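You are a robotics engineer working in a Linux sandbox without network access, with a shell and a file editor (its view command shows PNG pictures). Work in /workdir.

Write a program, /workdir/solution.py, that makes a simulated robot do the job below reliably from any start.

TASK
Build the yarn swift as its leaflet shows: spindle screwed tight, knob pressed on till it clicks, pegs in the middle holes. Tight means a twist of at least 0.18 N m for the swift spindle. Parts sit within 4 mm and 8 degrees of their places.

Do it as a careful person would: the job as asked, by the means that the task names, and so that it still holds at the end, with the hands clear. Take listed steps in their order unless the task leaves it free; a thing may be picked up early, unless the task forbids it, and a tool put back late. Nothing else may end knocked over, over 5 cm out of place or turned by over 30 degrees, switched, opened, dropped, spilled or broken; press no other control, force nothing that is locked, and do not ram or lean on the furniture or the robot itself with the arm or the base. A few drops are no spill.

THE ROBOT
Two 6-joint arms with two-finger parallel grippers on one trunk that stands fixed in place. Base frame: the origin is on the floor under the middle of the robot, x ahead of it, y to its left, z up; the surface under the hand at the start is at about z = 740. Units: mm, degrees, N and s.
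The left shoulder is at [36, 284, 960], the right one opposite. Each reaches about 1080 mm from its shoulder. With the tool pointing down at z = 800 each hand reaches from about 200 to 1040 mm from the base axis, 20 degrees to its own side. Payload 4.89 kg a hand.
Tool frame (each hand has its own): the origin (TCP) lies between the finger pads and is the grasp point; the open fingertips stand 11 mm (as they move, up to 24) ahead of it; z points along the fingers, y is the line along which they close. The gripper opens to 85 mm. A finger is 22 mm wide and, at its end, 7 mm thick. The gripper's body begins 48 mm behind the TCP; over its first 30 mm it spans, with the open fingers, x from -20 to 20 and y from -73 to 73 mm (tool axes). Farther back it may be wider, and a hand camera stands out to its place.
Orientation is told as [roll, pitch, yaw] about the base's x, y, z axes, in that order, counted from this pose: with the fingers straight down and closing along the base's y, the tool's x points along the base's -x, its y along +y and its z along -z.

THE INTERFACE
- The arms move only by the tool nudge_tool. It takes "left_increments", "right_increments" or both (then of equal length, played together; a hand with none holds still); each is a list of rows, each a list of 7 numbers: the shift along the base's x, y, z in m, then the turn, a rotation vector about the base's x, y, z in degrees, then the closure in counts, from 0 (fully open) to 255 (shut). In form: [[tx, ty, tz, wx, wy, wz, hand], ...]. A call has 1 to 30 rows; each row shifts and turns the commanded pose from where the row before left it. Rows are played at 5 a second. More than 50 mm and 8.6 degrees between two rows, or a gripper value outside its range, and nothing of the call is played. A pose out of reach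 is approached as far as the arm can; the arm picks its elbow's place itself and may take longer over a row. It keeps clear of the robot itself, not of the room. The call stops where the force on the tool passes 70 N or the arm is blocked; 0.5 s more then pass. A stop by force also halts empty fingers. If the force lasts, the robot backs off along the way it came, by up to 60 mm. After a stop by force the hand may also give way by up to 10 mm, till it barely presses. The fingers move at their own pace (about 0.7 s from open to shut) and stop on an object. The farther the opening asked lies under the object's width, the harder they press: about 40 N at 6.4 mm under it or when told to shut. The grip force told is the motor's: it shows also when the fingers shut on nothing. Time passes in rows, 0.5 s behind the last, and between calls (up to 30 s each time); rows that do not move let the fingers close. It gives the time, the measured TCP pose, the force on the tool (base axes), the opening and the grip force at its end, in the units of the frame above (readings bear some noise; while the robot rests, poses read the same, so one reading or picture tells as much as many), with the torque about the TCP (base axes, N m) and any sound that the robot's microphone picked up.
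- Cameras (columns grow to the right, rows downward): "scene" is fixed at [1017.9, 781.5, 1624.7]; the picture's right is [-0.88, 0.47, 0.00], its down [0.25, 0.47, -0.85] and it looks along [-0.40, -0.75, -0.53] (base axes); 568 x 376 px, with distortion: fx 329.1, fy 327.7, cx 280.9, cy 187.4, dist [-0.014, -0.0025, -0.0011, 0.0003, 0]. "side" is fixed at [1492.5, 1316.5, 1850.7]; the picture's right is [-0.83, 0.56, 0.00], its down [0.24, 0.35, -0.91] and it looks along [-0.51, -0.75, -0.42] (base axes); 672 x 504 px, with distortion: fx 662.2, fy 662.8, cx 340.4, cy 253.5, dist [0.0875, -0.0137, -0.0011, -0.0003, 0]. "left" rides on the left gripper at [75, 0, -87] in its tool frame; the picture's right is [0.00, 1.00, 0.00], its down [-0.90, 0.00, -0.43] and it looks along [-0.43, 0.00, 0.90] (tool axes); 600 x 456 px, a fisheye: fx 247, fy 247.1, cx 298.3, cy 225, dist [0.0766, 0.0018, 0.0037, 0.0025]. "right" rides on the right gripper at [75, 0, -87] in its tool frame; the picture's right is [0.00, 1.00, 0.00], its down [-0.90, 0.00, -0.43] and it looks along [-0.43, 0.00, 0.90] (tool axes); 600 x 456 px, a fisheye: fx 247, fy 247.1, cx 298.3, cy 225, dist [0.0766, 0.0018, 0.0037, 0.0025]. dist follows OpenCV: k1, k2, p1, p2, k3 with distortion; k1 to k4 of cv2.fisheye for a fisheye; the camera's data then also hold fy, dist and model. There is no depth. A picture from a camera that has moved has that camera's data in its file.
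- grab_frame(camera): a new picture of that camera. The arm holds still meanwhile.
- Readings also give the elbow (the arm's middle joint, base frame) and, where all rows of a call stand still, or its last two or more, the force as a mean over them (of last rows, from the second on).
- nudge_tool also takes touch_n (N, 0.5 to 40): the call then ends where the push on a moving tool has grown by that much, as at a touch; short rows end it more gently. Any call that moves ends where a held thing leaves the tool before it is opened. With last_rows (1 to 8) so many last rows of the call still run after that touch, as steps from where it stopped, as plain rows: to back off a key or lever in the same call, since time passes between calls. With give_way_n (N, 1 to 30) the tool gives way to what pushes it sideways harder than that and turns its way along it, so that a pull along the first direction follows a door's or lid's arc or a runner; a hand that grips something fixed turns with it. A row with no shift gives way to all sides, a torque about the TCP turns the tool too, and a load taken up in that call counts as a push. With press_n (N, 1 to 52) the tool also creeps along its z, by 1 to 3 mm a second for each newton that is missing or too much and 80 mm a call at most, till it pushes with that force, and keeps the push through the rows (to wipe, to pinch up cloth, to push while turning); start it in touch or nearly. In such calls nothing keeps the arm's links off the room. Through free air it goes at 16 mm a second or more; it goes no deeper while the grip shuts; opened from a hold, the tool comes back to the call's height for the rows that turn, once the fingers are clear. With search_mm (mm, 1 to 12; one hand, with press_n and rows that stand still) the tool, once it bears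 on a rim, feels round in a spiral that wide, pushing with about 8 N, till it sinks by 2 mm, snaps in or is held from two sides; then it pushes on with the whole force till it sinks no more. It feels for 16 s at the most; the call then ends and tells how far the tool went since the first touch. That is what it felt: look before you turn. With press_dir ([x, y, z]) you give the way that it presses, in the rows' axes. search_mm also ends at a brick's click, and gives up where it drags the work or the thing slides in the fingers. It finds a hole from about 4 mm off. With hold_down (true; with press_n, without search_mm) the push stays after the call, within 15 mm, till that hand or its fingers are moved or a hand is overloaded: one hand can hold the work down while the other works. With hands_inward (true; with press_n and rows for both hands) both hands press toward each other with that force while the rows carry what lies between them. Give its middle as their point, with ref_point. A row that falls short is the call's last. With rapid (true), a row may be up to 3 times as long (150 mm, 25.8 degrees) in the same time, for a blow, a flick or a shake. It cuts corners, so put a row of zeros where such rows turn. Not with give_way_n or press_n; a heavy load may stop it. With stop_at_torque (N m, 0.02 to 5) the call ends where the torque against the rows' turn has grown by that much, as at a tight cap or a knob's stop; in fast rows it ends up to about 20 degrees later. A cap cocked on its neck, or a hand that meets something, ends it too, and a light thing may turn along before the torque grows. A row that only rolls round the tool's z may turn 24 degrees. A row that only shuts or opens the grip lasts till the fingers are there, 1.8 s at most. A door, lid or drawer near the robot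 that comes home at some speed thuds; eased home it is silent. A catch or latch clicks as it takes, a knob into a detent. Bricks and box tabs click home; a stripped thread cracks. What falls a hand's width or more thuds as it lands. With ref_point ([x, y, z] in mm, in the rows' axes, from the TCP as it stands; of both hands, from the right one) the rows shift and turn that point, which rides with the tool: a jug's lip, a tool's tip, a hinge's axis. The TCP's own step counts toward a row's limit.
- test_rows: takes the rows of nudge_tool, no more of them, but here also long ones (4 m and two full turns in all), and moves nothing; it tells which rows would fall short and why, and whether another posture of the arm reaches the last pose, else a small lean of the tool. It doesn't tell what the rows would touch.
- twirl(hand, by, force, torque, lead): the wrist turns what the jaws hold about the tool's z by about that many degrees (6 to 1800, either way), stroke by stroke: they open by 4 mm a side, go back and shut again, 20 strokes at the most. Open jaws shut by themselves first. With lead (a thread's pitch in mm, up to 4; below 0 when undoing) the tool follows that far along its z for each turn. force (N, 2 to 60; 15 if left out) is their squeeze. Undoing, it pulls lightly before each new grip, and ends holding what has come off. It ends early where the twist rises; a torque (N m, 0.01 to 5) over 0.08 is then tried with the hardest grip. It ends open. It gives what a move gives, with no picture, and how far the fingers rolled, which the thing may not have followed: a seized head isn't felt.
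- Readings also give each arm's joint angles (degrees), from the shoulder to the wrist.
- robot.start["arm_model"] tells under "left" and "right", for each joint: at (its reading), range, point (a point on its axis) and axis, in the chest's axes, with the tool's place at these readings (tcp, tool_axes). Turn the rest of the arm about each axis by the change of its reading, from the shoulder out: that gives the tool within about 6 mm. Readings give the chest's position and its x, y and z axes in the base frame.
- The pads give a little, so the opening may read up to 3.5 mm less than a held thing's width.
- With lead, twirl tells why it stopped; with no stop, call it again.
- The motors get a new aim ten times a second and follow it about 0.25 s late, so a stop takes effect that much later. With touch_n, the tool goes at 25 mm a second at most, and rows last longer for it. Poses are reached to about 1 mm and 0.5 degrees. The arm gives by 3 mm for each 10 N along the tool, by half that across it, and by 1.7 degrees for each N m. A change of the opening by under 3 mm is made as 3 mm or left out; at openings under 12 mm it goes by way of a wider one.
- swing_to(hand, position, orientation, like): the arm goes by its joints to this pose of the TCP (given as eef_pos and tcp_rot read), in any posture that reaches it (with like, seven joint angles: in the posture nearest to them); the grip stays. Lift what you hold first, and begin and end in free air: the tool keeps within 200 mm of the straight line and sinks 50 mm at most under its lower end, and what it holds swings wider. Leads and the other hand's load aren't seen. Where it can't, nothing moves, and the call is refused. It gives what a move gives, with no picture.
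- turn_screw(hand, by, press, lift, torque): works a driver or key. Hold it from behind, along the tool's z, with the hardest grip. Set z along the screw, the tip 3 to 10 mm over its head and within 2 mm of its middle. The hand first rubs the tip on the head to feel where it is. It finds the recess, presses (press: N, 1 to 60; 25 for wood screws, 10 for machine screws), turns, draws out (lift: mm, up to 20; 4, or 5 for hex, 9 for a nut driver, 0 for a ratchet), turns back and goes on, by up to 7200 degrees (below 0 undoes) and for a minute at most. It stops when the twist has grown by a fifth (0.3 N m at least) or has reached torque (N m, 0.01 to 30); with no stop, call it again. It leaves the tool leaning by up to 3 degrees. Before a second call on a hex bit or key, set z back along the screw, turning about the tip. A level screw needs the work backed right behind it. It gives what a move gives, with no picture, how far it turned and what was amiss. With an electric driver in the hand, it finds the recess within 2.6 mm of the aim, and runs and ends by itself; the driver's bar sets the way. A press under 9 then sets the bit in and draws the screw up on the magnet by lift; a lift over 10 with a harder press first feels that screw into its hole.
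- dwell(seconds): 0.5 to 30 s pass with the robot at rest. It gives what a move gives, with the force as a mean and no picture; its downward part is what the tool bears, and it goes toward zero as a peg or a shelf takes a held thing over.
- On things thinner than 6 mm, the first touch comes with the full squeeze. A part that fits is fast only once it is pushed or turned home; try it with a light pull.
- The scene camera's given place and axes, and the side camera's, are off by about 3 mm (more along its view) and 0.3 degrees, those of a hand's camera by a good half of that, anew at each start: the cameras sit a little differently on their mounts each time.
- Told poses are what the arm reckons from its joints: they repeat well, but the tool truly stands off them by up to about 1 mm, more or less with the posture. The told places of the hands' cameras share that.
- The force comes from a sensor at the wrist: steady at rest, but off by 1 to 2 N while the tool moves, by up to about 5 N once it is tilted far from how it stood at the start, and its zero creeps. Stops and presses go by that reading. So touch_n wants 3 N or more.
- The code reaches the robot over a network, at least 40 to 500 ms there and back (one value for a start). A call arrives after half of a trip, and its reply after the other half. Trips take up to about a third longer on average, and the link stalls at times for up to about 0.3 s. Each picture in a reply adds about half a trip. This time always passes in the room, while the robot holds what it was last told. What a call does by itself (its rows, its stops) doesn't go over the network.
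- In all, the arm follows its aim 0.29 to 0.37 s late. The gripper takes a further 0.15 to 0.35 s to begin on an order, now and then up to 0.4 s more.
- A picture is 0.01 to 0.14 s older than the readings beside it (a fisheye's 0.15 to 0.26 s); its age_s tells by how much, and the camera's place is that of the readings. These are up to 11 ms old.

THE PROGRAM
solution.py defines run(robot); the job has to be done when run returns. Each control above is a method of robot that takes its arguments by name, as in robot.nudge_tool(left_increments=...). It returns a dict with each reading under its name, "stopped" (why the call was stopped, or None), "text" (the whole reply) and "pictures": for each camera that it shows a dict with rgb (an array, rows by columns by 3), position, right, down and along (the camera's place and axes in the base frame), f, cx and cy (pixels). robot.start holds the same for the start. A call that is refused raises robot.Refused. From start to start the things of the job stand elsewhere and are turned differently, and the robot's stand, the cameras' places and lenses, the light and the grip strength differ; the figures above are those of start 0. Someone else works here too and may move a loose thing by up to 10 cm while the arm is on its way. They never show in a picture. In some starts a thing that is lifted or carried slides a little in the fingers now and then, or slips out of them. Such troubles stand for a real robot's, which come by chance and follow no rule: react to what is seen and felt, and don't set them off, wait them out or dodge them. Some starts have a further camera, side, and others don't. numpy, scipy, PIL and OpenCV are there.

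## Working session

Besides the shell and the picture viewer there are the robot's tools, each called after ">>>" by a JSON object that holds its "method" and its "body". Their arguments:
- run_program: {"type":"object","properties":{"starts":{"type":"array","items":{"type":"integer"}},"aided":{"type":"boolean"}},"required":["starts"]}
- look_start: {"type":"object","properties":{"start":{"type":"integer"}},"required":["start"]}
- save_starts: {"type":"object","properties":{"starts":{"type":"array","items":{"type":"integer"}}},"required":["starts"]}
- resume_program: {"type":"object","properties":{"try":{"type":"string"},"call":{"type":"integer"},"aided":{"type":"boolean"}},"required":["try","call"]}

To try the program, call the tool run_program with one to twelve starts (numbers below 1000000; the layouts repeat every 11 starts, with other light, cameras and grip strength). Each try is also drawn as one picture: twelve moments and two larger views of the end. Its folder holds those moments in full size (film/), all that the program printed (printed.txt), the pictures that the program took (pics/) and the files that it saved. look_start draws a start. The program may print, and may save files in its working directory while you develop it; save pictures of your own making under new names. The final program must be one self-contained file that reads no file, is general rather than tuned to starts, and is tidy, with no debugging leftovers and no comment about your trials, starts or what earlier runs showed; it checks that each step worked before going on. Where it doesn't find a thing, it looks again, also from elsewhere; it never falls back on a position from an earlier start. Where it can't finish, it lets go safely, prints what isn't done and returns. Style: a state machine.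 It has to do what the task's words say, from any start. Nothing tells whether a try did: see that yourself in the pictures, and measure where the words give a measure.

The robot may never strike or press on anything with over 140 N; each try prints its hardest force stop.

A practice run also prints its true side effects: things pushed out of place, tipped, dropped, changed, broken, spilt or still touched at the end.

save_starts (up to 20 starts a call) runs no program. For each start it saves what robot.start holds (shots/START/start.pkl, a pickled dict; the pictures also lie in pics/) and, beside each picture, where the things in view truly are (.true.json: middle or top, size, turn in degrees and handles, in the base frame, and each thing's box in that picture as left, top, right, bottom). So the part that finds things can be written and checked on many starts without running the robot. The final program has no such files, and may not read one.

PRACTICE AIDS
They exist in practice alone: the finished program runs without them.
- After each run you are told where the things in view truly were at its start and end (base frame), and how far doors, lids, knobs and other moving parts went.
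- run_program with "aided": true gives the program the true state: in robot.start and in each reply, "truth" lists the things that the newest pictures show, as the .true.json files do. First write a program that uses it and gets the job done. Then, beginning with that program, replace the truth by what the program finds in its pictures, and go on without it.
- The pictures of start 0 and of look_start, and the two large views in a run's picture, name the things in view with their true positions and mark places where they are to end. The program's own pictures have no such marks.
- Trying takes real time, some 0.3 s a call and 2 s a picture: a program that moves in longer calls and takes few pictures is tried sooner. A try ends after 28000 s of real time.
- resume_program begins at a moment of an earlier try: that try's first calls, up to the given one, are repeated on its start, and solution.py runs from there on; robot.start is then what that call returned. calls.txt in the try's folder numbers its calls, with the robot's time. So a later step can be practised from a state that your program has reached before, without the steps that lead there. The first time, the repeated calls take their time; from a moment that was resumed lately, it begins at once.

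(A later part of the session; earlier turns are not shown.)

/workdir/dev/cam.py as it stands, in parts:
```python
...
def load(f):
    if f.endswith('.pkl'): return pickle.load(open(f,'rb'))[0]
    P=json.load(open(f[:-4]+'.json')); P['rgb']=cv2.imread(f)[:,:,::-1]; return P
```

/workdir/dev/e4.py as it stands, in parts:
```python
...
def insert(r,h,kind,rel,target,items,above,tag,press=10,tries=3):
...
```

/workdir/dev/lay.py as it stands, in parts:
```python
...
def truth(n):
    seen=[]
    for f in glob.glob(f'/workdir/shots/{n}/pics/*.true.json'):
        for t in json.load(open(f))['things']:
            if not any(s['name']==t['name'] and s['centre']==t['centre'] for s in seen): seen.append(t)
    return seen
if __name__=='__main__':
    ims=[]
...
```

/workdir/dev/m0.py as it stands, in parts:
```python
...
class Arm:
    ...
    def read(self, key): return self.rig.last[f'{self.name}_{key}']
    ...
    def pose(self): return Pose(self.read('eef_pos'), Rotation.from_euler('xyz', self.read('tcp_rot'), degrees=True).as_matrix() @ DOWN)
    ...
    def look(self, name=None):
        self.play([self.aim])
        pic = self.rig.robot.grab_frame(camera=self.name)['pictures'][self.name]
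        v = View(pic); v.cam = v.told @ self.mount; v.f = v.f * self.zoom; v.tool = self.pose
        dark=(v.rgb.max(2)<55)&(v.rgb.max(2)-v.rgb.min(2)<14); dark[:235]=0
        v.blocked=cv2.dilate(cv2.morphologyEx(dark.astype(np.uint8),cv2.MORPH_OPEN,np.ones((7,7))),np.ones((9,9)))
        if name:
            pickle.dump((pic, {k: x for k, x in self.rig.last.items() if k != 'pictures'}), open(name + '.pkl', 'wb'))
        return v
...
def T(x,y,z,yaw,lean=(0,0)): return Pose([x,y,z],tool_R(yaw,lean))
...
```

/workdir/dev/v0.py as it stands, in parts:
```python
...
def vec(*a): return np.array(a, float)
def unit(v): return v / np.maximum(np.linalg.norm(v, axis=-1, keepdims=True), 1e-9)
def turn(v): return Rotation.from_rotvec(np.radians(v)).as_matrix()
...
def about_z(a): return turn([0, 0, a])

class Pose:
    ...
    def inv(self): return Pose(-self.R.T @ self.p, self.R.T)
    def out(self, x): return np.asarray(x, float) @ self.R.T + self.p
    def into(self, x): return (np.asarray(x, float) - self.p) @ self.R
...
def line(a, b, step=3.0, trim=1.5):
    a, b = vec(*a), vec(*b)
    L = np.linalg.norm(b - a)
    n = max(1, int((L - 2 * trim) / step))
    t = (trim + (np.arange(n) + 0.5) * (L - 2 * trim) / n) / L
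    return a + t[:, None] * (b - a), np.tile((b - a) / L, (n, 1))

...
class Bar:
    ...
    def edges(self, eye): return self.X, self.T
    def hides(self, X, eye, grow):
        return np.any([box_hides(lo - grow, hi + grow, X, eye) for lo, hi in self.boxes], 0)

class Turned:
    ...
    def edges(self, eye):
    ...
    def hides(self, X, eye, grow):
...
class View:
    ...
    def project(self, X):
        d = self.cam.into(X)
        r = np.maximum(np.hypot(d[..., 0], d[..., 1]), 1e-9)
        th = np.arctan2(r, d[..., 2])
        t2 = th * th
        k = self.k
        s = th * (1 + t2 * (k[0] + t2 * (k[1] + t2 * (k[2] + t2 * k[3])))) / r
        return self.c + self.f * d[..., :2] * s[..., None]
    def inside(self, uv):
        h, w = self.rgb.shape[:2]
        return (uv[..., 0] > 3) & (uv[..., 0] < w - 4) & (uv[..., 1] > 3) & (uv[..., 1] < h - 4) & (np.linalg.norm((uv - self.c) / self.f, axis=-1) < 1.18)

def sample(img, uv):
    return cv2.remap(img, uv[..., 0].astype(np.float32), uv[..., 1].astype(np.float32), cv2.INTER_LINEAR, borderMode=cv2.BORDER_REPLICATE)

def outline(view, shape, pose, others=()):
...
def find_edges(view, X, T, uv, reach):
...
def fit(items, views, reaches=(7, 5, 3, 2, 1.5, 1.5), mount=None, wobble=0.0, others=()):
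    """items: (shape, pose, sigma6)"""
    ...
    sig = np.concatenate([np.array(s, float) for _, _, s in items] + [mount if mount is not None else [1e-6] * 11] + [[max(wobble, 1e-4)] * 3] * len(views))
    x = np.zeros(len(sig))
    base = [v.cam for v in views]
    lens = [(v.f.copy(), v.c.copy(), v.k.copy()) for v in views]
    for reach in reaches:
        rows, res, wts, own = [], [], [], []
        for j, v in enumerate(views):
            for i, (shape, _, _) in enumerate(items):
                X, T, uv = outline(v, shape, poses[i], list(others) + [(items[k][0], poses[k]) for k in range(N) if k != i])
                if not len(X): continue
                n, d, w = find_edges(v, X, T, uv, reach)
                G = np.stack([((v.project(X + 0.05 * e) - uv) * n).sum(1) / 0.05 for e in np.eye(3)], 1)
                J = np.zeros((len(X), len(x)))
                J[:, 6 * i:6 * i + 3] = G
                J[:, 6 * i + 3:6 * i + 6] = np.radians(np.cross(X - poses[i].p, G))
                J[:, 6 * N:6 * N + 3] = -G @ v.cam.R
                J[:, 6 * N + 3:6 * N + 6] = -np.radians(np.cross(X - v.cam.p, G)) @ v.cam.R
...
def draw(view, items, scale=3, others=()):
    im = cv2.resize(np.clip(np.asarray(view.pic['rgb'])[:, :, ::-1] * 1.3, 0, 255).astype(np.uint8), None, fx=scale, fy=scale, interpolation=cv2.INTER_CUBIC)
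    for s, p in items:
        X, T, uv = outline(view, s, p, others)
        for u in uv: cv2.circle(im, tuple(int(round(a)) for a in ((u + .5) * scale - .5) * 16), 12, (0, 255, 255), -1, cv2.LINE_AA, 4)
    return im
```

View /tmp/m.png

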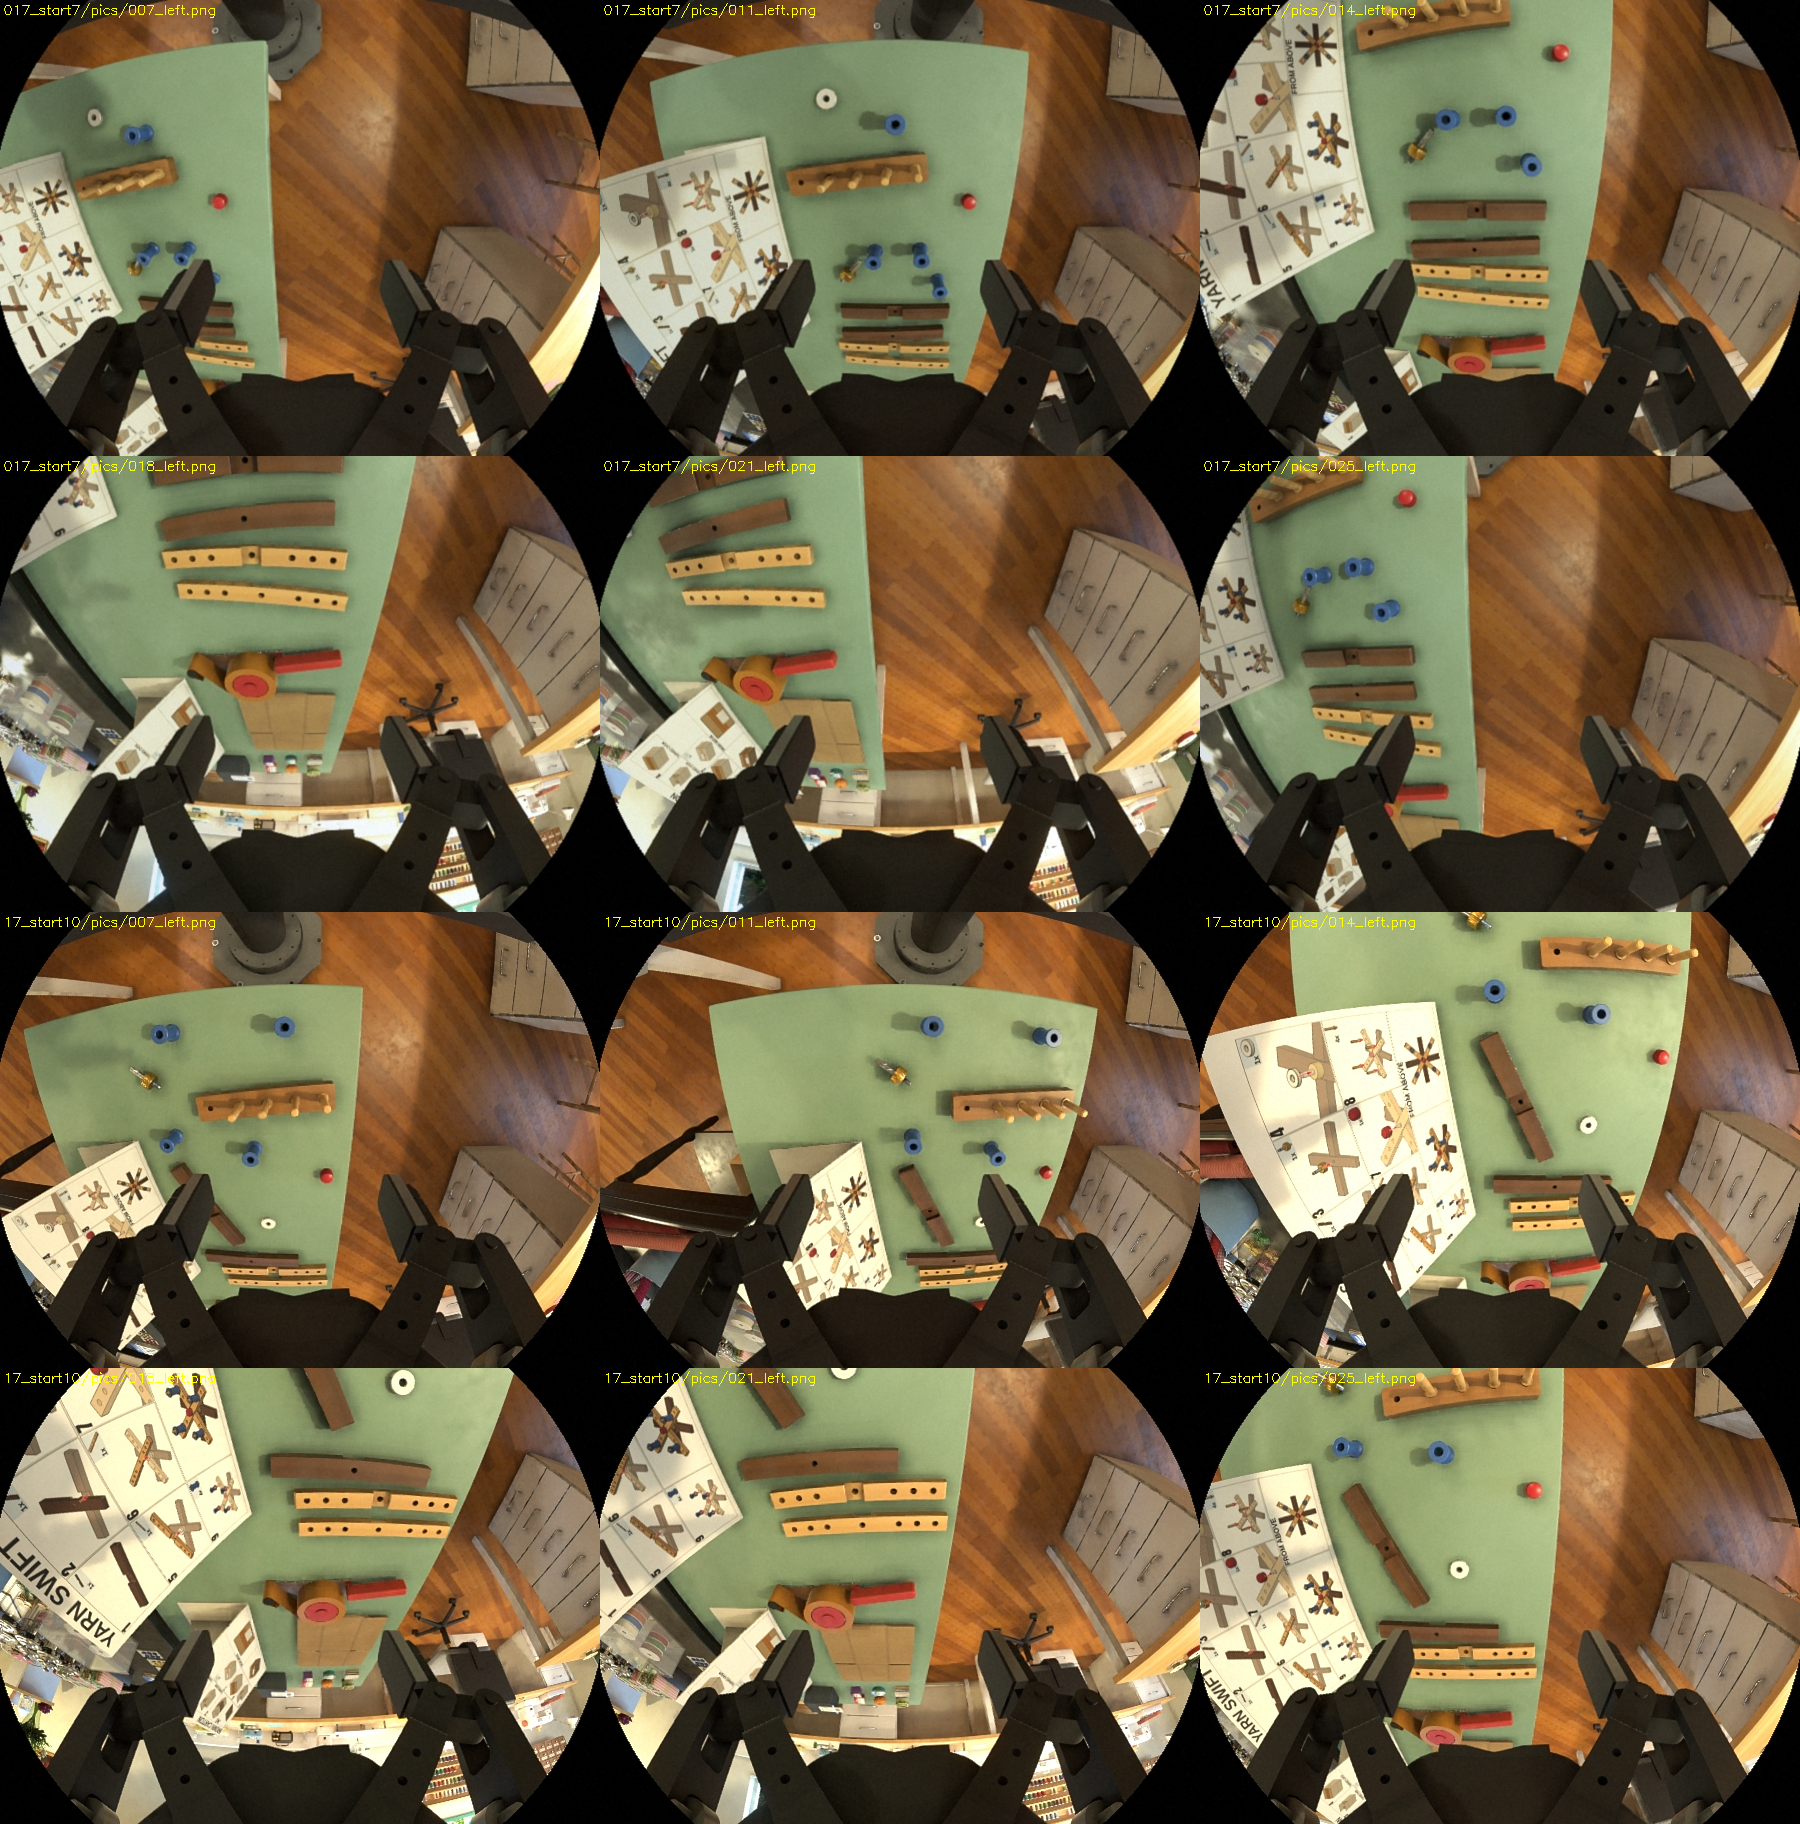

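```bash
cd /workdir && cat > dev/col.py <<'EOF'
exec(open('/workdir/dev/v0.py').read()); exec(open('/workdir/dev/m0.py').read())
import sys,glob; sys.path.insert(0,'/workdir/dev'); import lay
import matplotlib; matplotlib.use('Agg'); import matplotlib.pyplot as plt
rng=np.random.default_rng(0)
S={}
def add(k,f): S.setdefault(k,[]).append(f)
for n in [0,1,2,3,4,5,6,7,8,10,31,12]:
    tr_=lay.truth(n)
    pics=[pickle.load(open(f'runs/017_start{n}/v{k}.pkl','rb'))[0] for k in range(6)]
    st=pickle.load(open(f'shots/{n}/start.pkl','rb'))
    for pic in pics+[st['pictures']['right']]:
        v=View(pic); L=np.log(v.rgb+8); g=(L[...,1]-L[...,0]>.05)&(L[...,1]-L[...,2]>.1)
        if g.sum()<2000: continue
        ref=np.median(L[g],0); D=L-ref; F=np.dstack([D[...,0]-D[...,1],D[...,2]-D[...,1],D[...,1]])
        add('ref',np.array([[ref[0]-ref[1],ref[2]-ref[1],ref[1]]]))
        add('green',F[cv2.erode(g.astype(np.uint8),np.ones((5,5)))>0][::60])
        add('finger',F[400:440,200:400].reshape(-1,3)[::60])
        for t in tr_:
            p=Pose(t['centre'],about_z(t['yaw'])); nm=t['name']; U=rng.uniform(-1,1,(60,3))
            k=[a for a in ('foot','washer','arm','roller','spindle','knob','block','peg','leaflet') if a in nm][0]
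            X={'foot':U*[110,11,7],'arm':U*[130,9,5],'roller':U*[6,6,18],'knob':U*[6,6,6],'block':U*[16,105,9],'peg':U*[2,2,18]+[0,0,12],'washer':np.c_[11*np.cos(U[:,0]*3.14),11*np.sin(U[:,0]*3.14),U[:,1]*2+2],'spindle':U*[8,5,8]+[0,9.5,0],'leaflet':U*[150,20,60]}[k]
            for kk,X in [(k,X)]+([('pin',U*[1.5,12,1.5]+[0,-16,0])] if k=='spindle' else []):
                uv=v.project(p.out(X)); ok=v.inside(uv)&(uv[:,1]<240)
                if ok.sum(): add(kk,sample(F,uv[ok][None])[0])
S={k:np.concatenate(a) for k,a in S.items()}
print('ref',np.percentile(S.pop('ref'),[0,50,100],0))
fig,ax=plt.subplots(1,2,figsize=(18,9))
for (k,a),c in zip(S.items(),['g','k','maroon','gray','orange','peru','b','y','c','r','m','brown']):
    print(k,len(a),*np.percentile(a,[5,25,50,75,95],0).T)
    a=a[rng.permutation(len(a))[:900]]
    ax[0].scatter(a[:,0],a[:,1],s=3,c=c,label=k); ax[1].scatter(a[:,0],a[:,2],s=3,c=c)
ax[0].legend(markerscale=4); ax[0].grid(); ax[1].grid(); plt.tight_layout(); plt.savefig('/tmp/m.png',dpi=90)
EOF
python3 dev/col.py
```

```text
Traceback (most recent call last):
  File "/workdir/dev/col.py", line 3, in <module>
    import matplotlib; matplotlib.use('Agg'); import matplotlib.pyplot as plt
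    ^^^^^^^^^^^^^^^^^
ModuleNotFoundError: No module named 'matplotlib'
```

```bash
cd /workdir && python3 - <<'EOF'
s=open('dev/col.py').read()
s=s.replace("import matplotlib; matplotlib.use('Agg'); import matplotlib.pyplot as plt\n","")
s=s[:s.index('fig,ax')]+'''
im=np.full((800,1800,3),255,np.uint8)
P=lambda a,b,o,s:(int(o+300+a*300),int(400-b*s))
for t in np.arange(-1,2.1,.25):
    for o in (0,900): cv2.line(im,P(t,-9,o,300),P(t,9,o,300),(220,220,220)); cv2.putText(im,f'{t:.2f}',(P(t,0,o,1)[0],790),0,.4,(0,0,0))
    cv2.line(im,P(-1,t-.5,0,300),P(2,t-.5,0,300),(220,220,220)); cv2.putText(im,f'{t-.5:.2f}',P(-1,t-.5,0,300),0,.4,(0,0,0))
    cv2.line(im,P(-1,2*t-2,900,180),P(2,2*t-2,900,180),(220,220,220)); cv2.putText(im,f'{2*t-2:.2f}',P(-1,2*t-2,900,180),0,.4,(0,0,0))
C=dict(green=(0,160,0),finger=(0,0,0),foot=(0,0,110),washer=(150,150,150),arm=(0,170,255),peg=(120,200,120),roller=(255,0,0),spindle=(0,220,220),pin=(200,200,0),knob=(0,0,255),leaflet=(255,0,255),block=(40,90,170))
for i,(k,a) in enumerate(S.items()):
    print(k,len(a),*np.percentile(a,[5,25,50,75,95],0).T)
    cv2.putText(im,k,(780,20+20*i),0,.6,C[k],2)
    for f in a[rng.permutation(len(a))[:700]]: cv2.circle(im,P(f[0],f[1],0,300),1,C[k],-1); cv2.circle(im,P(f[0],f[2],900,180),1,C[k],-1)
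cv2.imwrite('/tmp/m.png',im)
'''
open('dev/col.py','w').write(s)
EOF
python3 dev/col.py
```

```text
ref [[-0.16 -0.39  4.7 ]
 [-0.12 -0.34  5.  ]
 [-0.08 -0.27  5.25]]
green 75974 [-0.02 -0.01  0.    0.01  0.03] [-0.03 -0.01  0.    0.02  0.04] [-0.23 -0.06  0.01  0.06  0.14]
finger 11256 [0.16 0.2  0.24 0.27 0.33] [-0.04  0.02  0.05  0.07  0.11] [-1.9  -1.62 -1.5  -1.4  -1.28]
peg 12399 [0.34 0.37 0.4  0.44 0.46] [-0.39 -0.34 -0.28 -0.22 -0.14] [-0.55 -0.42 -0.26 -0.    0.18]
roller 9086 [-0.27 -0.21 -0.16 -0.11  0.01] [0.37 0.5  0.57 0.62 0.72] [-1.84 -0.99 -0.62 -0.39 -0.14]
spindle 2657 [0.22 0.33 0.38 0.43 0.46] [-0.8  -0.68 -0.58 -0.44 -0.14] [-0.74 -0.5  -0.37 -0.21  0.01]
pin 2580 [0.05 0.12 0.15 0.17 0.25] [-0.08  0.07  0.12  0.15  0.21] [-0.51 -0.38 -0.27 -0.11  0.05]
knob 2982 [0.65 0.98 1.12 1.2  1.3 ] [0.05 0.12 0.15 0.17 0.2 ] [-1.31 -0.93 -0.81 -0.61 -0.14]
leaflet 1197 [0.1  0.14 0.16 0.2  0.37] [-0.02  0.12  0.16  0.22  0.27] [-0.54  0.02  0.26  0.42  0.53]
foot 4584 [0.29 0.39 0.44 0.47 0.5 ] [-0.19 -0.13 -0.09 -0.02  0.06] [-0.88 -0.68 -0.61 -0.49 -0.17]
washer 2603 [0.09 0.13 0.15 0.16 0.18] [0.11 0.14 0.16 0.18 0.23] [0.14 0.36 0.42 0.48 0.58]
arm 2880 [0.34 0.37 0.39 0.4  0.49] [-0.53 -0.29 -0.26 -0.23 -0.18] [-0.74 -0.01  0.1   0.14  0.19]
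block 592 [0.34 0.42 0.46 0.49 0.51] [-0.34 -0.29 -0.23 -0.17 -0.04] [-0.69 -0.48 -0.36 -0.26  0.01]
```

View /tmp/m.png

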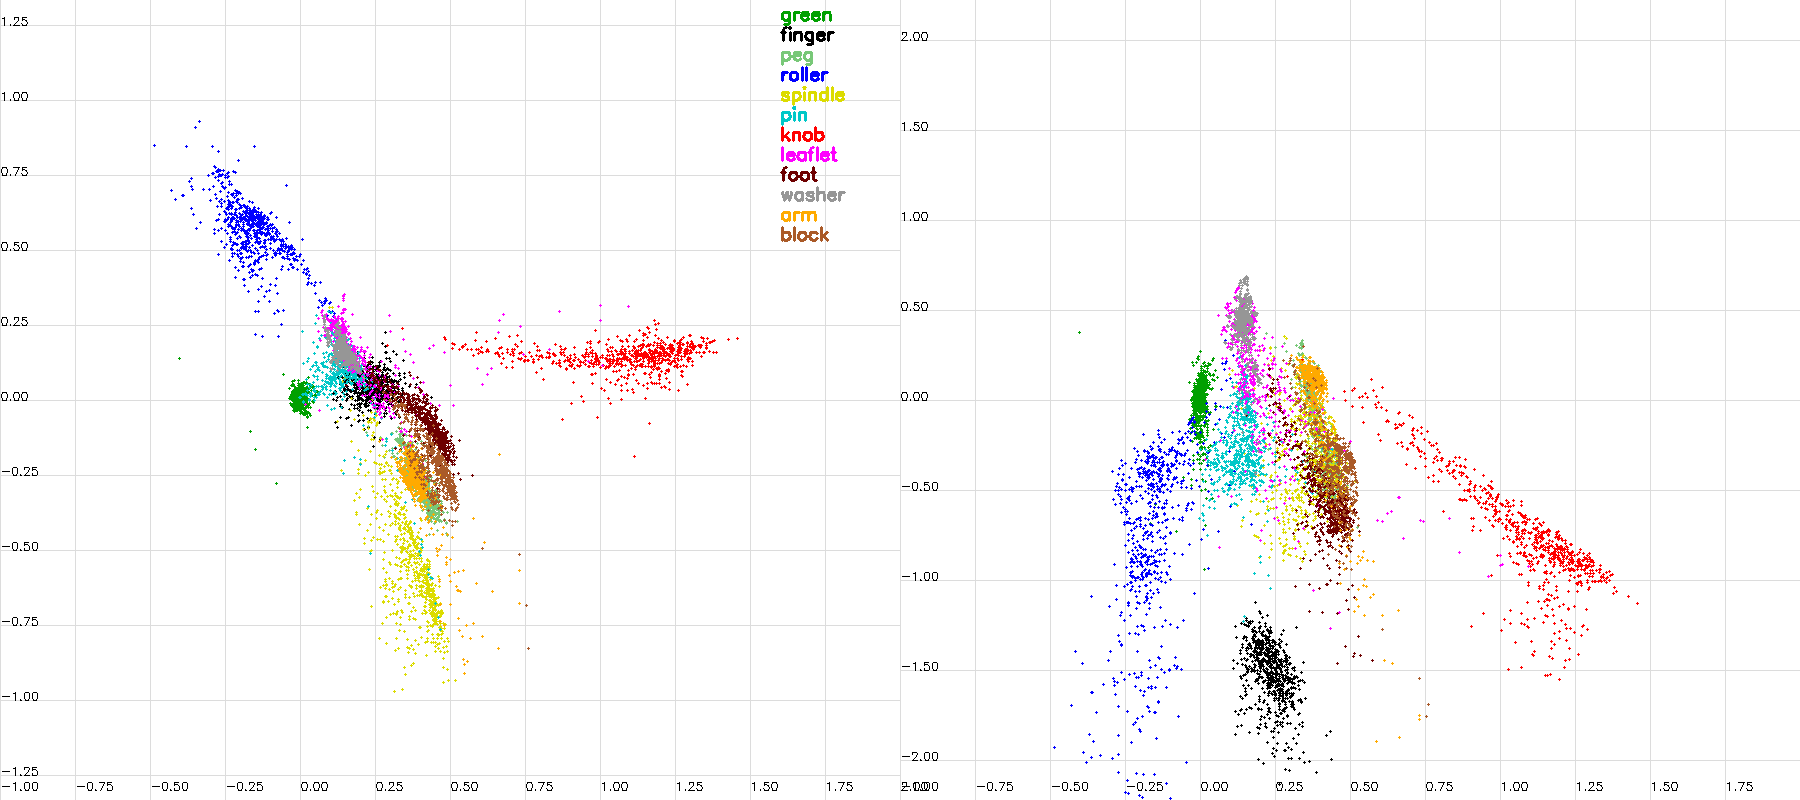

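```bash
cd /workdir && cat > dev/dims.py <<'EOF'
exec(open('/workdir/dev/v0.py').read()); exec(open('/workdir/dev/m0.py').read())
M=Pose([1.92,-.1,-1.63],turn([.01,.3,-.08]))
def load(f):
    pic,o=pickle.load(open('runs/'+f+'.pkl','rb')); v=View(pic); v.cam=v.told@M
    dark=(v.rgb.max(2)<55)&(v.rgb.max(2)-v.rgb.min(2)<14); dark[:235]=0
    v.blocked=cv2.dilate(cv2.morphologyEx(dark.astype(np.uint8),cv2.MORPH_OPEN,np.ones((7,7))),np.ones((13,13)))
    return v
def axis_R(a):
    a=unit(vec(*a)); x=unit(np.cross([0,0,1.],a)); return np.array([x,np.cross(a,x),a]).T
def solve(name,make,p0,data,sig=[3,3,.02,.01,.01,3]):
    names=list(p0); p=np.array([p0[k] for k in names],float)+.013
    data=[[load(d[0]),d[1],d[2] if len(d)>2 else []] for d in data]
    for it in range(6):
        sh=make(**dict(zip(names,p))); H=np.eye(len(p))*1.0; g=np.zeros(len(p)); qs=[]
        for d in data:
            v=d[0]; (d[1],),q,*_=fit([(sh,d[1],sig)],[v],(4,3,2,1.5) if it==0 else (2,1.5),others=d[2]); pose=d[1]; qs.append(q[0])
            eye=pose.into(v.cam.p); X0,T0=sh.edges(eye); keep=~sh.hides(X0,eye,-.15)
            X=pose.out(X0); uv=v.project(X); keep&=v.inside(uv)
            for s,pp in d[2]: keep&=~s.hides(pp.into(X),pp.into(v.cam.p),1.)
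            keep[keep]&=v.blocked[uv[keep,1].astype(int),uv[keep,0].astype(int)]==0
            X,uv=X[keep],uv[keep]; n,r,w=find_edges(v,X,T0[keep]@pose.R.T,uv,3 if it<3 else 2)
            J=[]
            for i in range(len(p)):
                pp=p.copy(); pp[i]+=1e-4; X1,_=make(**dict(zip(names,pp))).edges(eye)
                J.append(((v.project(pose.out(X1[keep]))-uv)*n).sum(1)/1e-4 if len(X1)==len(X0) else np.zeros(len(X)))
            G=np.stack([((v.project(X+.05*e)-uv)*n).sum(1)/.05 for e in np.eye(3)],1)
            A=np.c_[G,np.radians(np.cross(X-pose.p,G))]; J=np.array(J).T; W=w/(1+(r/.8)**2)
            K=np.linalg.solve((A*W[:,None]).T@A+np.diag(np.array(sig)**-2.),(A*W[:,None]).T@np.c_[J,r])
            H+=(J*W[:,None]).T@(J-A@K[:,:-1]); g+=(J*W[:,None]).T@(r-A@K[:,-1])
        p+=np.linalg.solve(H,g)
    print(name,{k:(round(a,2),round(s,2)) for k,a,s in zip(names,p,np.sqrt(np.diag(np.linalg.inv(H)))*.5)},np.round(qs,2))
    return [(d[0],make(**dict(zip(names,p))),d[1]) for d in data]
if __name__=='__main__':
  A=lambda x,y,z,a,f=0:Pose([x,y,z],about_z(a)@(FL if f else np.eye(3)))
  out=[]
  out+=solve('arm',lambda l,w,n,h1,h2,h3,r,r0:Bar(l,w,16,n,[(0,r0)]+[(s*h,r) for h in (h1,h2,h3) for s in (1,-1)]),dict(l=280,w=28,n=29,h1=61,h2=91,h3=121,r=5.2,r0=5.2),[('013_start4/a0',A(901.7,50.2,748,-87.3)),('013_start4/a1',A(901.2,50,748,-87.3)),('014_start4/b',A(955,-.6,748,-50,1)),('015_start4/c0',A(955,-.4,748,-50,1)),('015_start4/c1',A(955,-.6,748,-50,1)),('015_start4/d0',A(870.5,43,748,-80,1)),('015_start4/d1',A(869.7,42.2,748,-79.7,1)),('013_start4/a3',A(672.5,17,792,-106))])[:0]
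  out+=solve('foot',lambda l,w,n,r:Bar(l,w,20,n,[(0,r)]),dict(l=240,w=32,n=33,r=4.2),[(f'006_start4/cal{k}',A(671,17.5,750,113)) for k in range(6)]+[(f'006_start4/u{k}',A(819,139,750,-78,1)) for k in range(2)])[:0]
  sp=lambda a,b,c,d,e,f,g,h,i:Turned([(0,-a),(b,-a),(c,-a+2),(c,-d),(e,-d),(e,d),(f,d),(f,g),(h,g),(h,i),(0,i)])
  L=lambda x,y,a:Pose([x,y,754.6],axis_R(-about_z(a+90)[:,0]))
  out+=solve('spindle',sp,dict(a=24,b=2.5,c=4,d=8,e=15,f=5,g=34,h=4,i=43),[('007_start4/s1',L(409.6,-88.6,-7.3)),('007_start4/s2',L(410,-88.6,-7.5)),('007_start4/s3',L(409.5,-88.4,-7.5)),('007_start4/s4',L(498.7,-70.9,90.2)),('007_start4/s5',L(498.6,-71,89.5)),('007_start4/s6',L(498.6,-71.5,89.3)),('008_start4/t1',A(670,17.5,774,0)),('008_start4/t2',A(670,17.5,774,0))],[3,3,.2,.01,.01,3])[1::2]
  out+=solve('washer',lambda r,h,b:Turned([(0,-4),(r,-4),(r,h),(0,h)],[(b,-4),(b,h)]),dict(r=16,h=4,b=5.3),[('013_start4/w0',A(319.2,192.8,744,0)),('013_start4/w1',A(319.2,192.8,744,0))])[:1]
  out+=solve('knob',lambda r,z1,r2,r3,h:Turned([(0,-10),(r,-10),(r,z1),(r2,7),(r3,9),(0,h)]),dict(r=13,z1=4,r2=11.5,r3=8,h=10),[('015_start4/k0',A(681.2,239,750,0)),('015_start4/k1',A(681.6,239,750,0)),('006_start4/cal1',A(681,239,750,0)),('006_start4/cal2',A(681,239,750,0)),('007_start4/s8',A(681,239,750,0))][:4])[:1]
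  out+=solve('roller',lambda r,a,b,w,o:Turned([(0,-22.5),(r,-22.5),(r,-a),(w,-b),(w,b),(r,a),(r,22.5),(0,22.5)],[(o,-22.5),(o,22.5)]),dict(r=15,a=18.5,b=16,w=11.3,o=6.75),[('016_start4/o0',A(530.8,144,762.5,0)),('016_start4/o1',A(530.6,144.3,762.5,0)),('015_start4/p0',A(530.8,144,762.5,0)),('015_start4/p1',A(530.8,144,762.5,0)),('007_start4/s7',A(530.8,144,762.5,0)),('007_start4/s6',A(333,-107,762.5,0))])[::5]
  out+=solve('peg',lambda c,h,r,t,rt,top:Turned([(0,-15),(5,-15),(5,0),(c,0),(c,h),(r,h),(r,t),(rt,top),(0,top)]),dict(c=9,h=3,r=6,t=57,rt=4.5,top=60),[('015_start4/p0',A(445.6,72.8,766,0)),('015_start4/p1',A(445.4,72.6,766,0)),('007_start4/s6',A(445.6,72.8,766,0)),('007_start4/s7',A(445.6,72.8,766,0))])[::2]
  ims=[]
  for v,s,p in out:
    u=v.project(p.p+p.R[:,2]*(10 if s.profile[-1,1]>40 else 0)); im=draw(v,[(s,p)],4); raw=draw(v,[],4)
    ims.append(np.vstack([cv2.getRectSubPix(i,(380,380),(float(u[0]*4),float(u[1]*4))) for i in (raw,im)]))
  cv2.imwrite('/tmp/m.png',np.vstack([np.hstack(ims[:5]),np.hstack(ims[5:10])]))
EOF
python3 dev/dims.py 2>&1 | sed 's/np.float64//g'
```

```text
arm {'l': ((282.33), (0.16)), 'w': ((28.33), (0.02)), 'n': ((28.75), (0.07)), 'h1': ((60.67), (0.03)), 'h2': ((90.89), (0.04)), 'h3': ((121.26), (0.07)), 'r': ((5.2), (0.02)), 'r0': ((5.24), (0.02))} [0.95 0.94 0.99 1.   0.97 1.   0.95 0.88]
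foot {'l': ((237.46), (0.09)), 'w': ((32.08), (0.02)), 'n': ((33.44), (0.06)), 'r': ((4.34), (0.03))} [0.96 0.75 0.91 0.9  0.94 0.76 0.9  0.93]
spindle {'a': ((23.48), (0.09)), 'b': ((3.39), (0.11)), 'c': ((3.84), (0.05)), 'd': ((7.89), (0.02)), 'e': ((14.59), (0.02)), 'f': ((4.92), (0.03)), 'g': ((33.43), (0.07)), 'h': ((3.87), (0.05)), 'i': ((42.67), (0.06))} [0.77 0.77 0.74 0.75 0.74 0.86 0.75 0.73]
washer {'r': ((16.18), (0.05)), 'h': ((2.36), (0.2)), 'b': ((5.87), (0.09))} [0.91 0.94]
knob {'r': ((12.97), (0.06)), 'z1': ((2.65), (0.39)), 'r2': ((11.75), (0.09)), 'r3': ((8.01), (0.5)), 'h': ((10.01), (0.5))} [1.   0.89 0.96 0.96]
roller {'r': ((14.6), (0.03)), 'a': ((17.53), (0.1)), 'b': ((16.35), (0.5)), 'w': ((11.4), (0.05)), 'o': ((6.98), (0.06))} [0.73 0.86 0.91 0.91 0.92 0.87]
peg {'c': ((9.02), (0.06)), 'h': ((4.19), (0.14)), 'r': ((6.0), (0.03)), 't': ((58.19), (0.27)), 'rt': ((4.02), (0.25)), 'top': ((60.74), (0.18))} [0.78 0.71 0.79 0.86]
```

View /tmp/m.png

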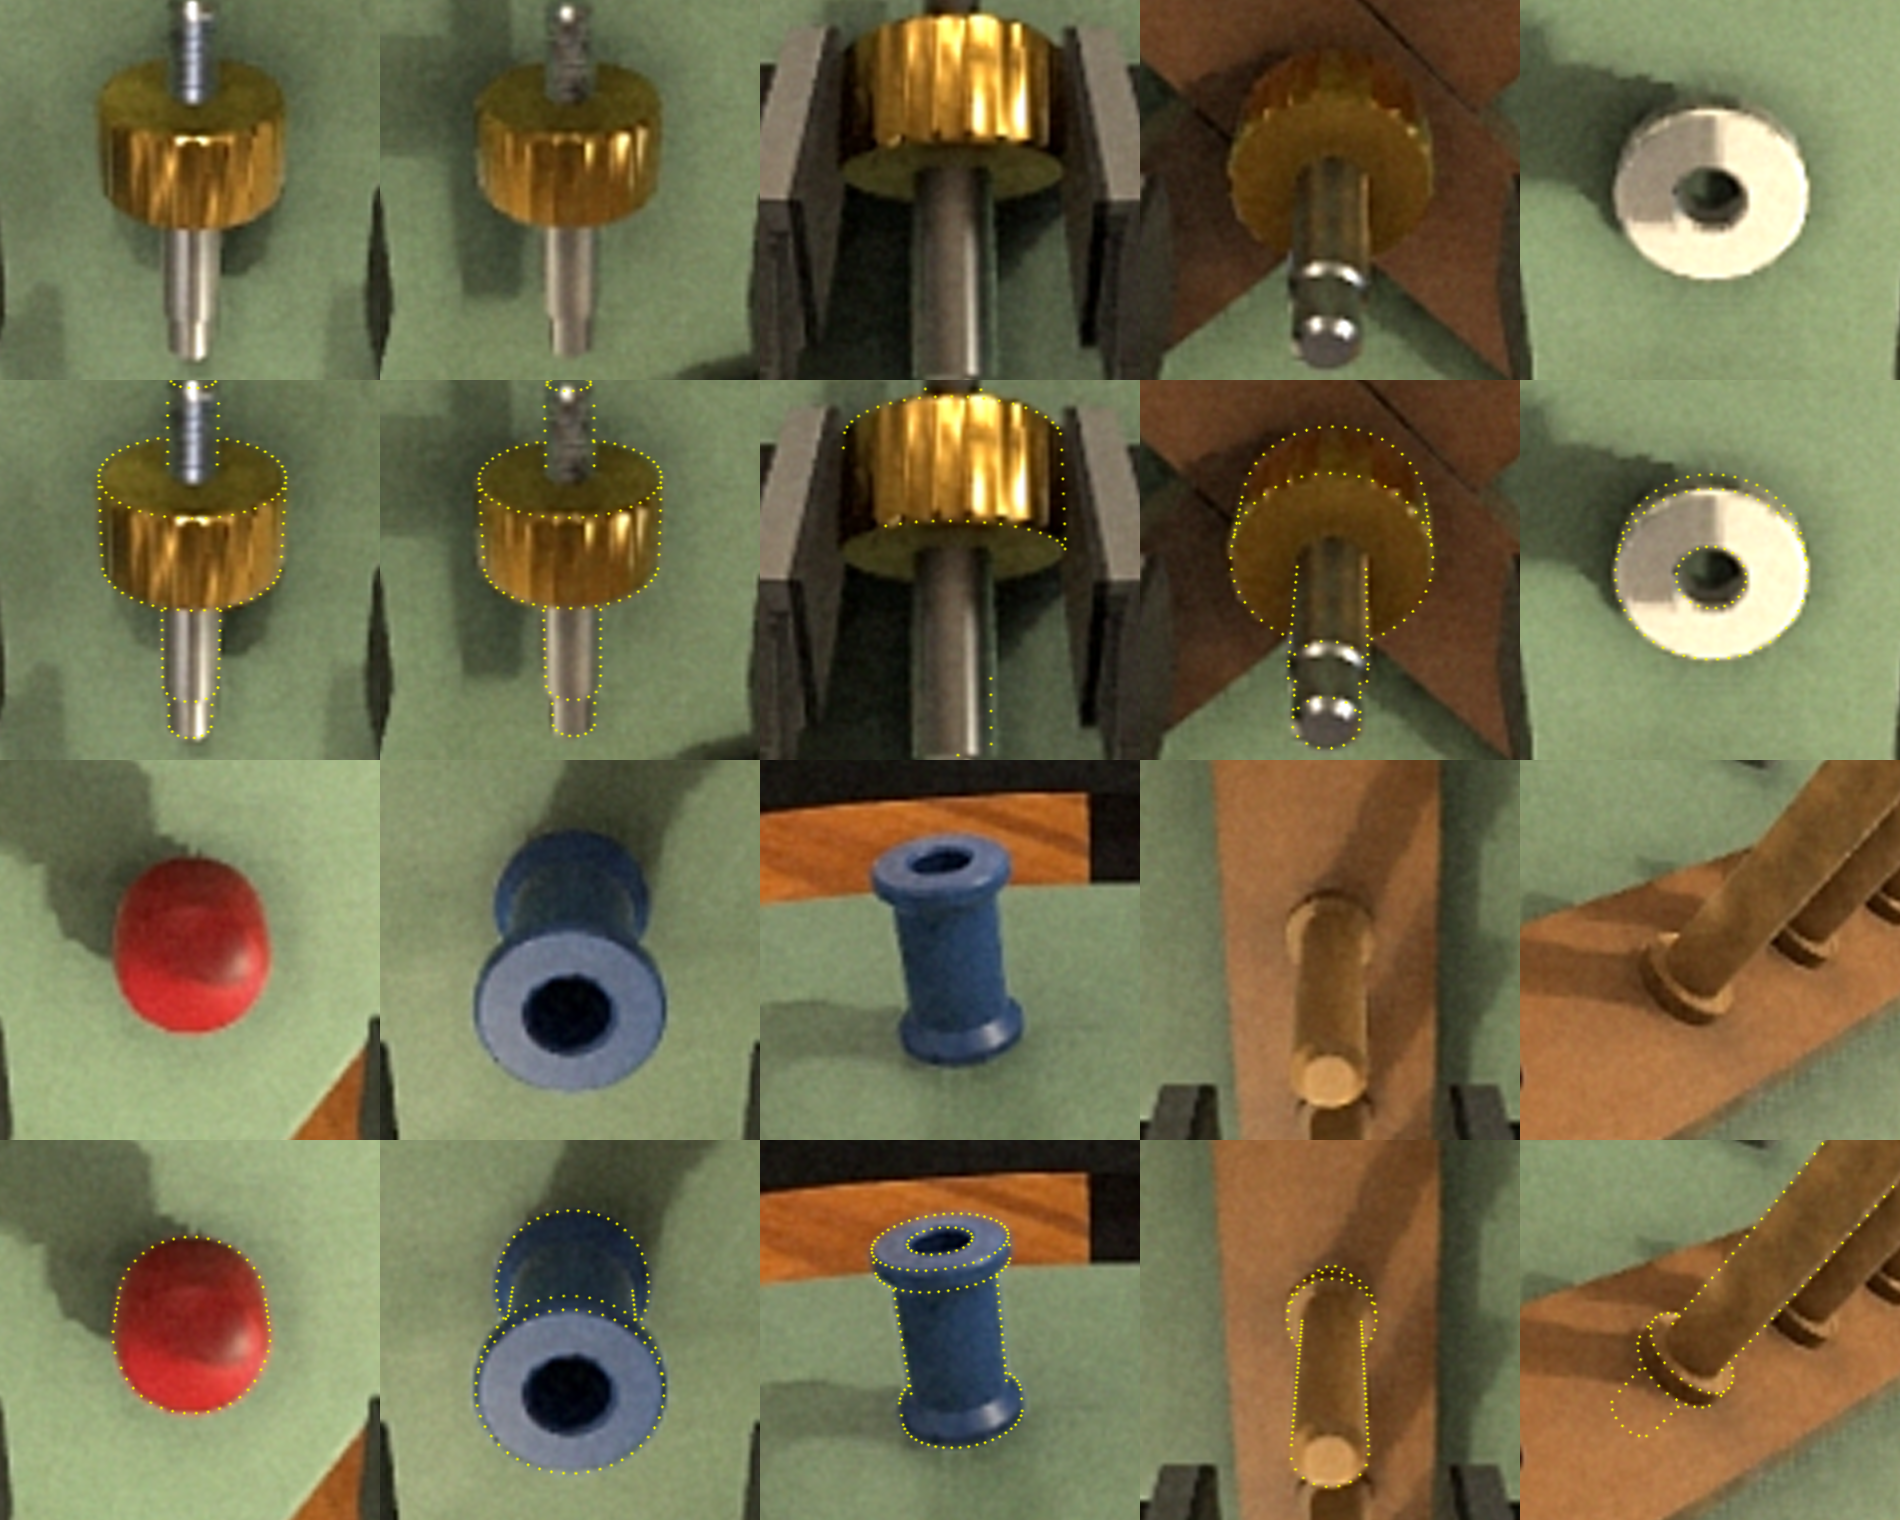

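```bash
cd /workdir && cat > dev/dims2.py <<'EOF'
src=open('/workdir/dev/v0.py').read().replace("""                X, T, uv = outline(v, shape, poses[i], list(others) + [(items[k][0], poses[k]) for k in range(N) if k != i])""","""                if i not in v.only: continue
                X, T, uv = outline(v, shape, poses[i], list(others) + [(items[k][0], poses[k]) for k in v.only if k != i])""")
exec(src); exec(open('/workdir/dev/m0.py').read())
def load(f,only):
    pic,o=pickle.load(open('runs/'+f+'.pkl','rb')); v=View(pic); v.only=only; v.name=f
    v.cam=v.told@Pose([1.92,-.1,-1.63],turn([.01,.3,-.08]))
    dark=(v.rgb.max(2)<55)&(v.rgb.max(2)-v.rgb.min(2)<14); dark[:235]=0
    v.blocked=cv2.dilate(cv2.morphologyEx(dark.astype(np.uint8),cv2.MORPH_OPEN,np.ones((7,7))),np.ones((13,13)))
    return v
A=lambda x,y,z,a,f=0:Pose([x,y,z],about_z(a)@(FL if f else np.eye(3)))
S=[3,3,.02,.01,.01,3]
arm=Bar(280,28,16,28.6,[(0,5.2)]+[(s*h,5.15) for h in (60,90,120) for s in (1,-1)]); foot=Bar(240,32,20,33,[(0,4.3)])
for lens in ([1e-6]*5,[2,1e-6,1e-6,1e-6,1e-6],[2,3,3,3,1]):
    items=[(foot,A(671,17.5,750,113),S),(foot,A(819,139,750,-78,1),S),(arm,A(901.7,50.2,748,-87.3),S),(arm,A(978,2,748,-85,1),S),(arm,A(955,-.6,748,-50,1),S),(arm,A(901.2,50,748,-87.3),S),(arm,A(955,-.6,748,-50,1),S),(arm,A(870.5,43,748,-80,1),S),(arm,A(869.7,42.2,748,-79.7,1),S)]
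    views=[load(f'006_start4/cal{k}',[0,1,2,3]) for k in range(6)]+[load('006_start4/u0',[0,1,2,3]),load('013_start4/a0',[2,3]),load('013_start4/a1',[5,3]),load('013_start4/r0',[3]),load('014_start4/b',[4]),load('015_start4/c0',[4]),load('015_start4/c1',[6]),load('015_start4/d0',[7]),load('015_start4/d1',[8])]+[load(f'017_start4/v{k}',[0,1,2,3]) for k in range(2,6)]
    poses,q,x,sd,rms=fit(items,views,(5,4,3,2,2,1.5,1.5),mount=[2.5,2.5,3.5,.3,.3,.3]+lens,wobble=.4)
    print(x[:6],x[6:11],'sd',sd[6*len(items):][:11],np.round(q,2),round(rms,3)); print(x[11:].reshape(-1,3).T); print([p.p[:2] for p in poses[:5]])
print(views[0].pic['f'],views[0].pic['dist'],views[0].pic['cx'],views[0].pic['cy'])
EOF
python3 dev/dims2.py
```

```text
[ 0.05 -0.2   0.86  0.02 -0.04  0.03] [-0. -0.  0. -0. -0.] sd [0.14 0.13 0.11 0.02 0.02 0.04 0.   0.   0.   0.   0.  ] [0.83 0.87 0.9  0.93 1.   0.86 0.96 1.   0.98] 0.259
[[-0.04 -0.35 -0.39 -0.06 -0.07 -0.1   0.2   0.25  0.45 -0.42  0.01  0.01  0.02 -0.   -0.    0.21 -0.03  0.03  0.31]
 [ 0.26  0.13 -0.02 -0.03  0.21 -0.26 -0.06 -0.14 -0.05 -0.23  0.08 -0.1  -0.02  0.02  0.01  0.24 -0.05  0.08 -0.01]
 [ 0.29  0.16 -0.2  -0.09  0.63 -0.13  0.03 -0.28 -0.52 -0.54 -0.06 -0.26 -0.38 -0.39 -0.53  0.79  0.34  0.27  0.53]]
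[array([670.74,  16.17]), array([819.04, 138.23]), array([901.95,  49.94]), array([977.92,   1.33]), array([953.95,   0.72])]
[ 0.06 -0.18  0.96  0.03 -0.04  0.03] [-0.04 -0.    0.    0.   -0.  ] sd [0.14 0.14 0.18 0.02 0.02 0.04 0.06 0.   0.   0.   0.  ] [0.83 0.87 0.9  0.93 1.   0.86 0.96 1.   0.98] 0.259
[[-0.05 -0.37 -0.4  -0.06 -0.08 -0.11  0.19  0.25  0.46 -0.45  0.    0.02  0.02 -0.   -0.    0.22  0.    0.07  0.33]
 [ 0.26  0.14 -0.03 -0.04  0.22 -0.26 -0.05 -0.16 -0.06 -0.23  0.08 -0.11 -0.02  0.02  0.01  0.24 -0.06  0.09 -0.  ]
 [ 0.28  0.15 -0.2  -0.12  0.63 -0.15  0.04 -0.26 -0.49 -0.54 -0.05 -0.25 -0.35 -0.37 -0.5   0.75  0.35  0.27  0.5 ]]
[array([670.72,  16.18]), array([819.02, 138.23]), array([901.94,  49.94]), array([977.92,   1.34]), array([953.95,   0.73])]
[-0.07  0.    1.09  0.04 -0.12  0.02] [-0.05 -0.46  0.12  0.01 -0.11] sd [0.16 0.17 0.21 0.04 0.05 0.04 0.08 0.29 0.22 0.04 0.04] [0.83 0.88 0.9  0.93 1.   0.86 0.96 1.   0.98] 0.257
[[-0.07 -0.45 -0.46 -0.13 -0.08 -0.17  0.15  0.21  0.41 -0.62 -0.    0.02  0.02 -0.   -0.    0.34  0.17  0.27  0.42]
 [ 0.23  0.11 -0.03 -0.    0.21 -0.17  0.07 -0.18 -0.13 -0.14  0.12 -0.15 -0.02  0.01  0.    0.21 -0.08  0.03 -0.1 ]
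 [ 0.2   0.12 -0.12 -0.02  0.59 -0.02  0.11 -0.26 -0.5  -0.57 -0.1  -0.27 -0.36 -0.41 -0.51  0.71  0.45  0.31  0.41]]
[array([670.66,  16.19]), array([818.96, 138.24]), array([901.91,  49.97]), array([977.89,   1.38]), array([953.94,   0.77])]
247.0 [0.08 0.   0.   0.  ] 298.3 225.0
```

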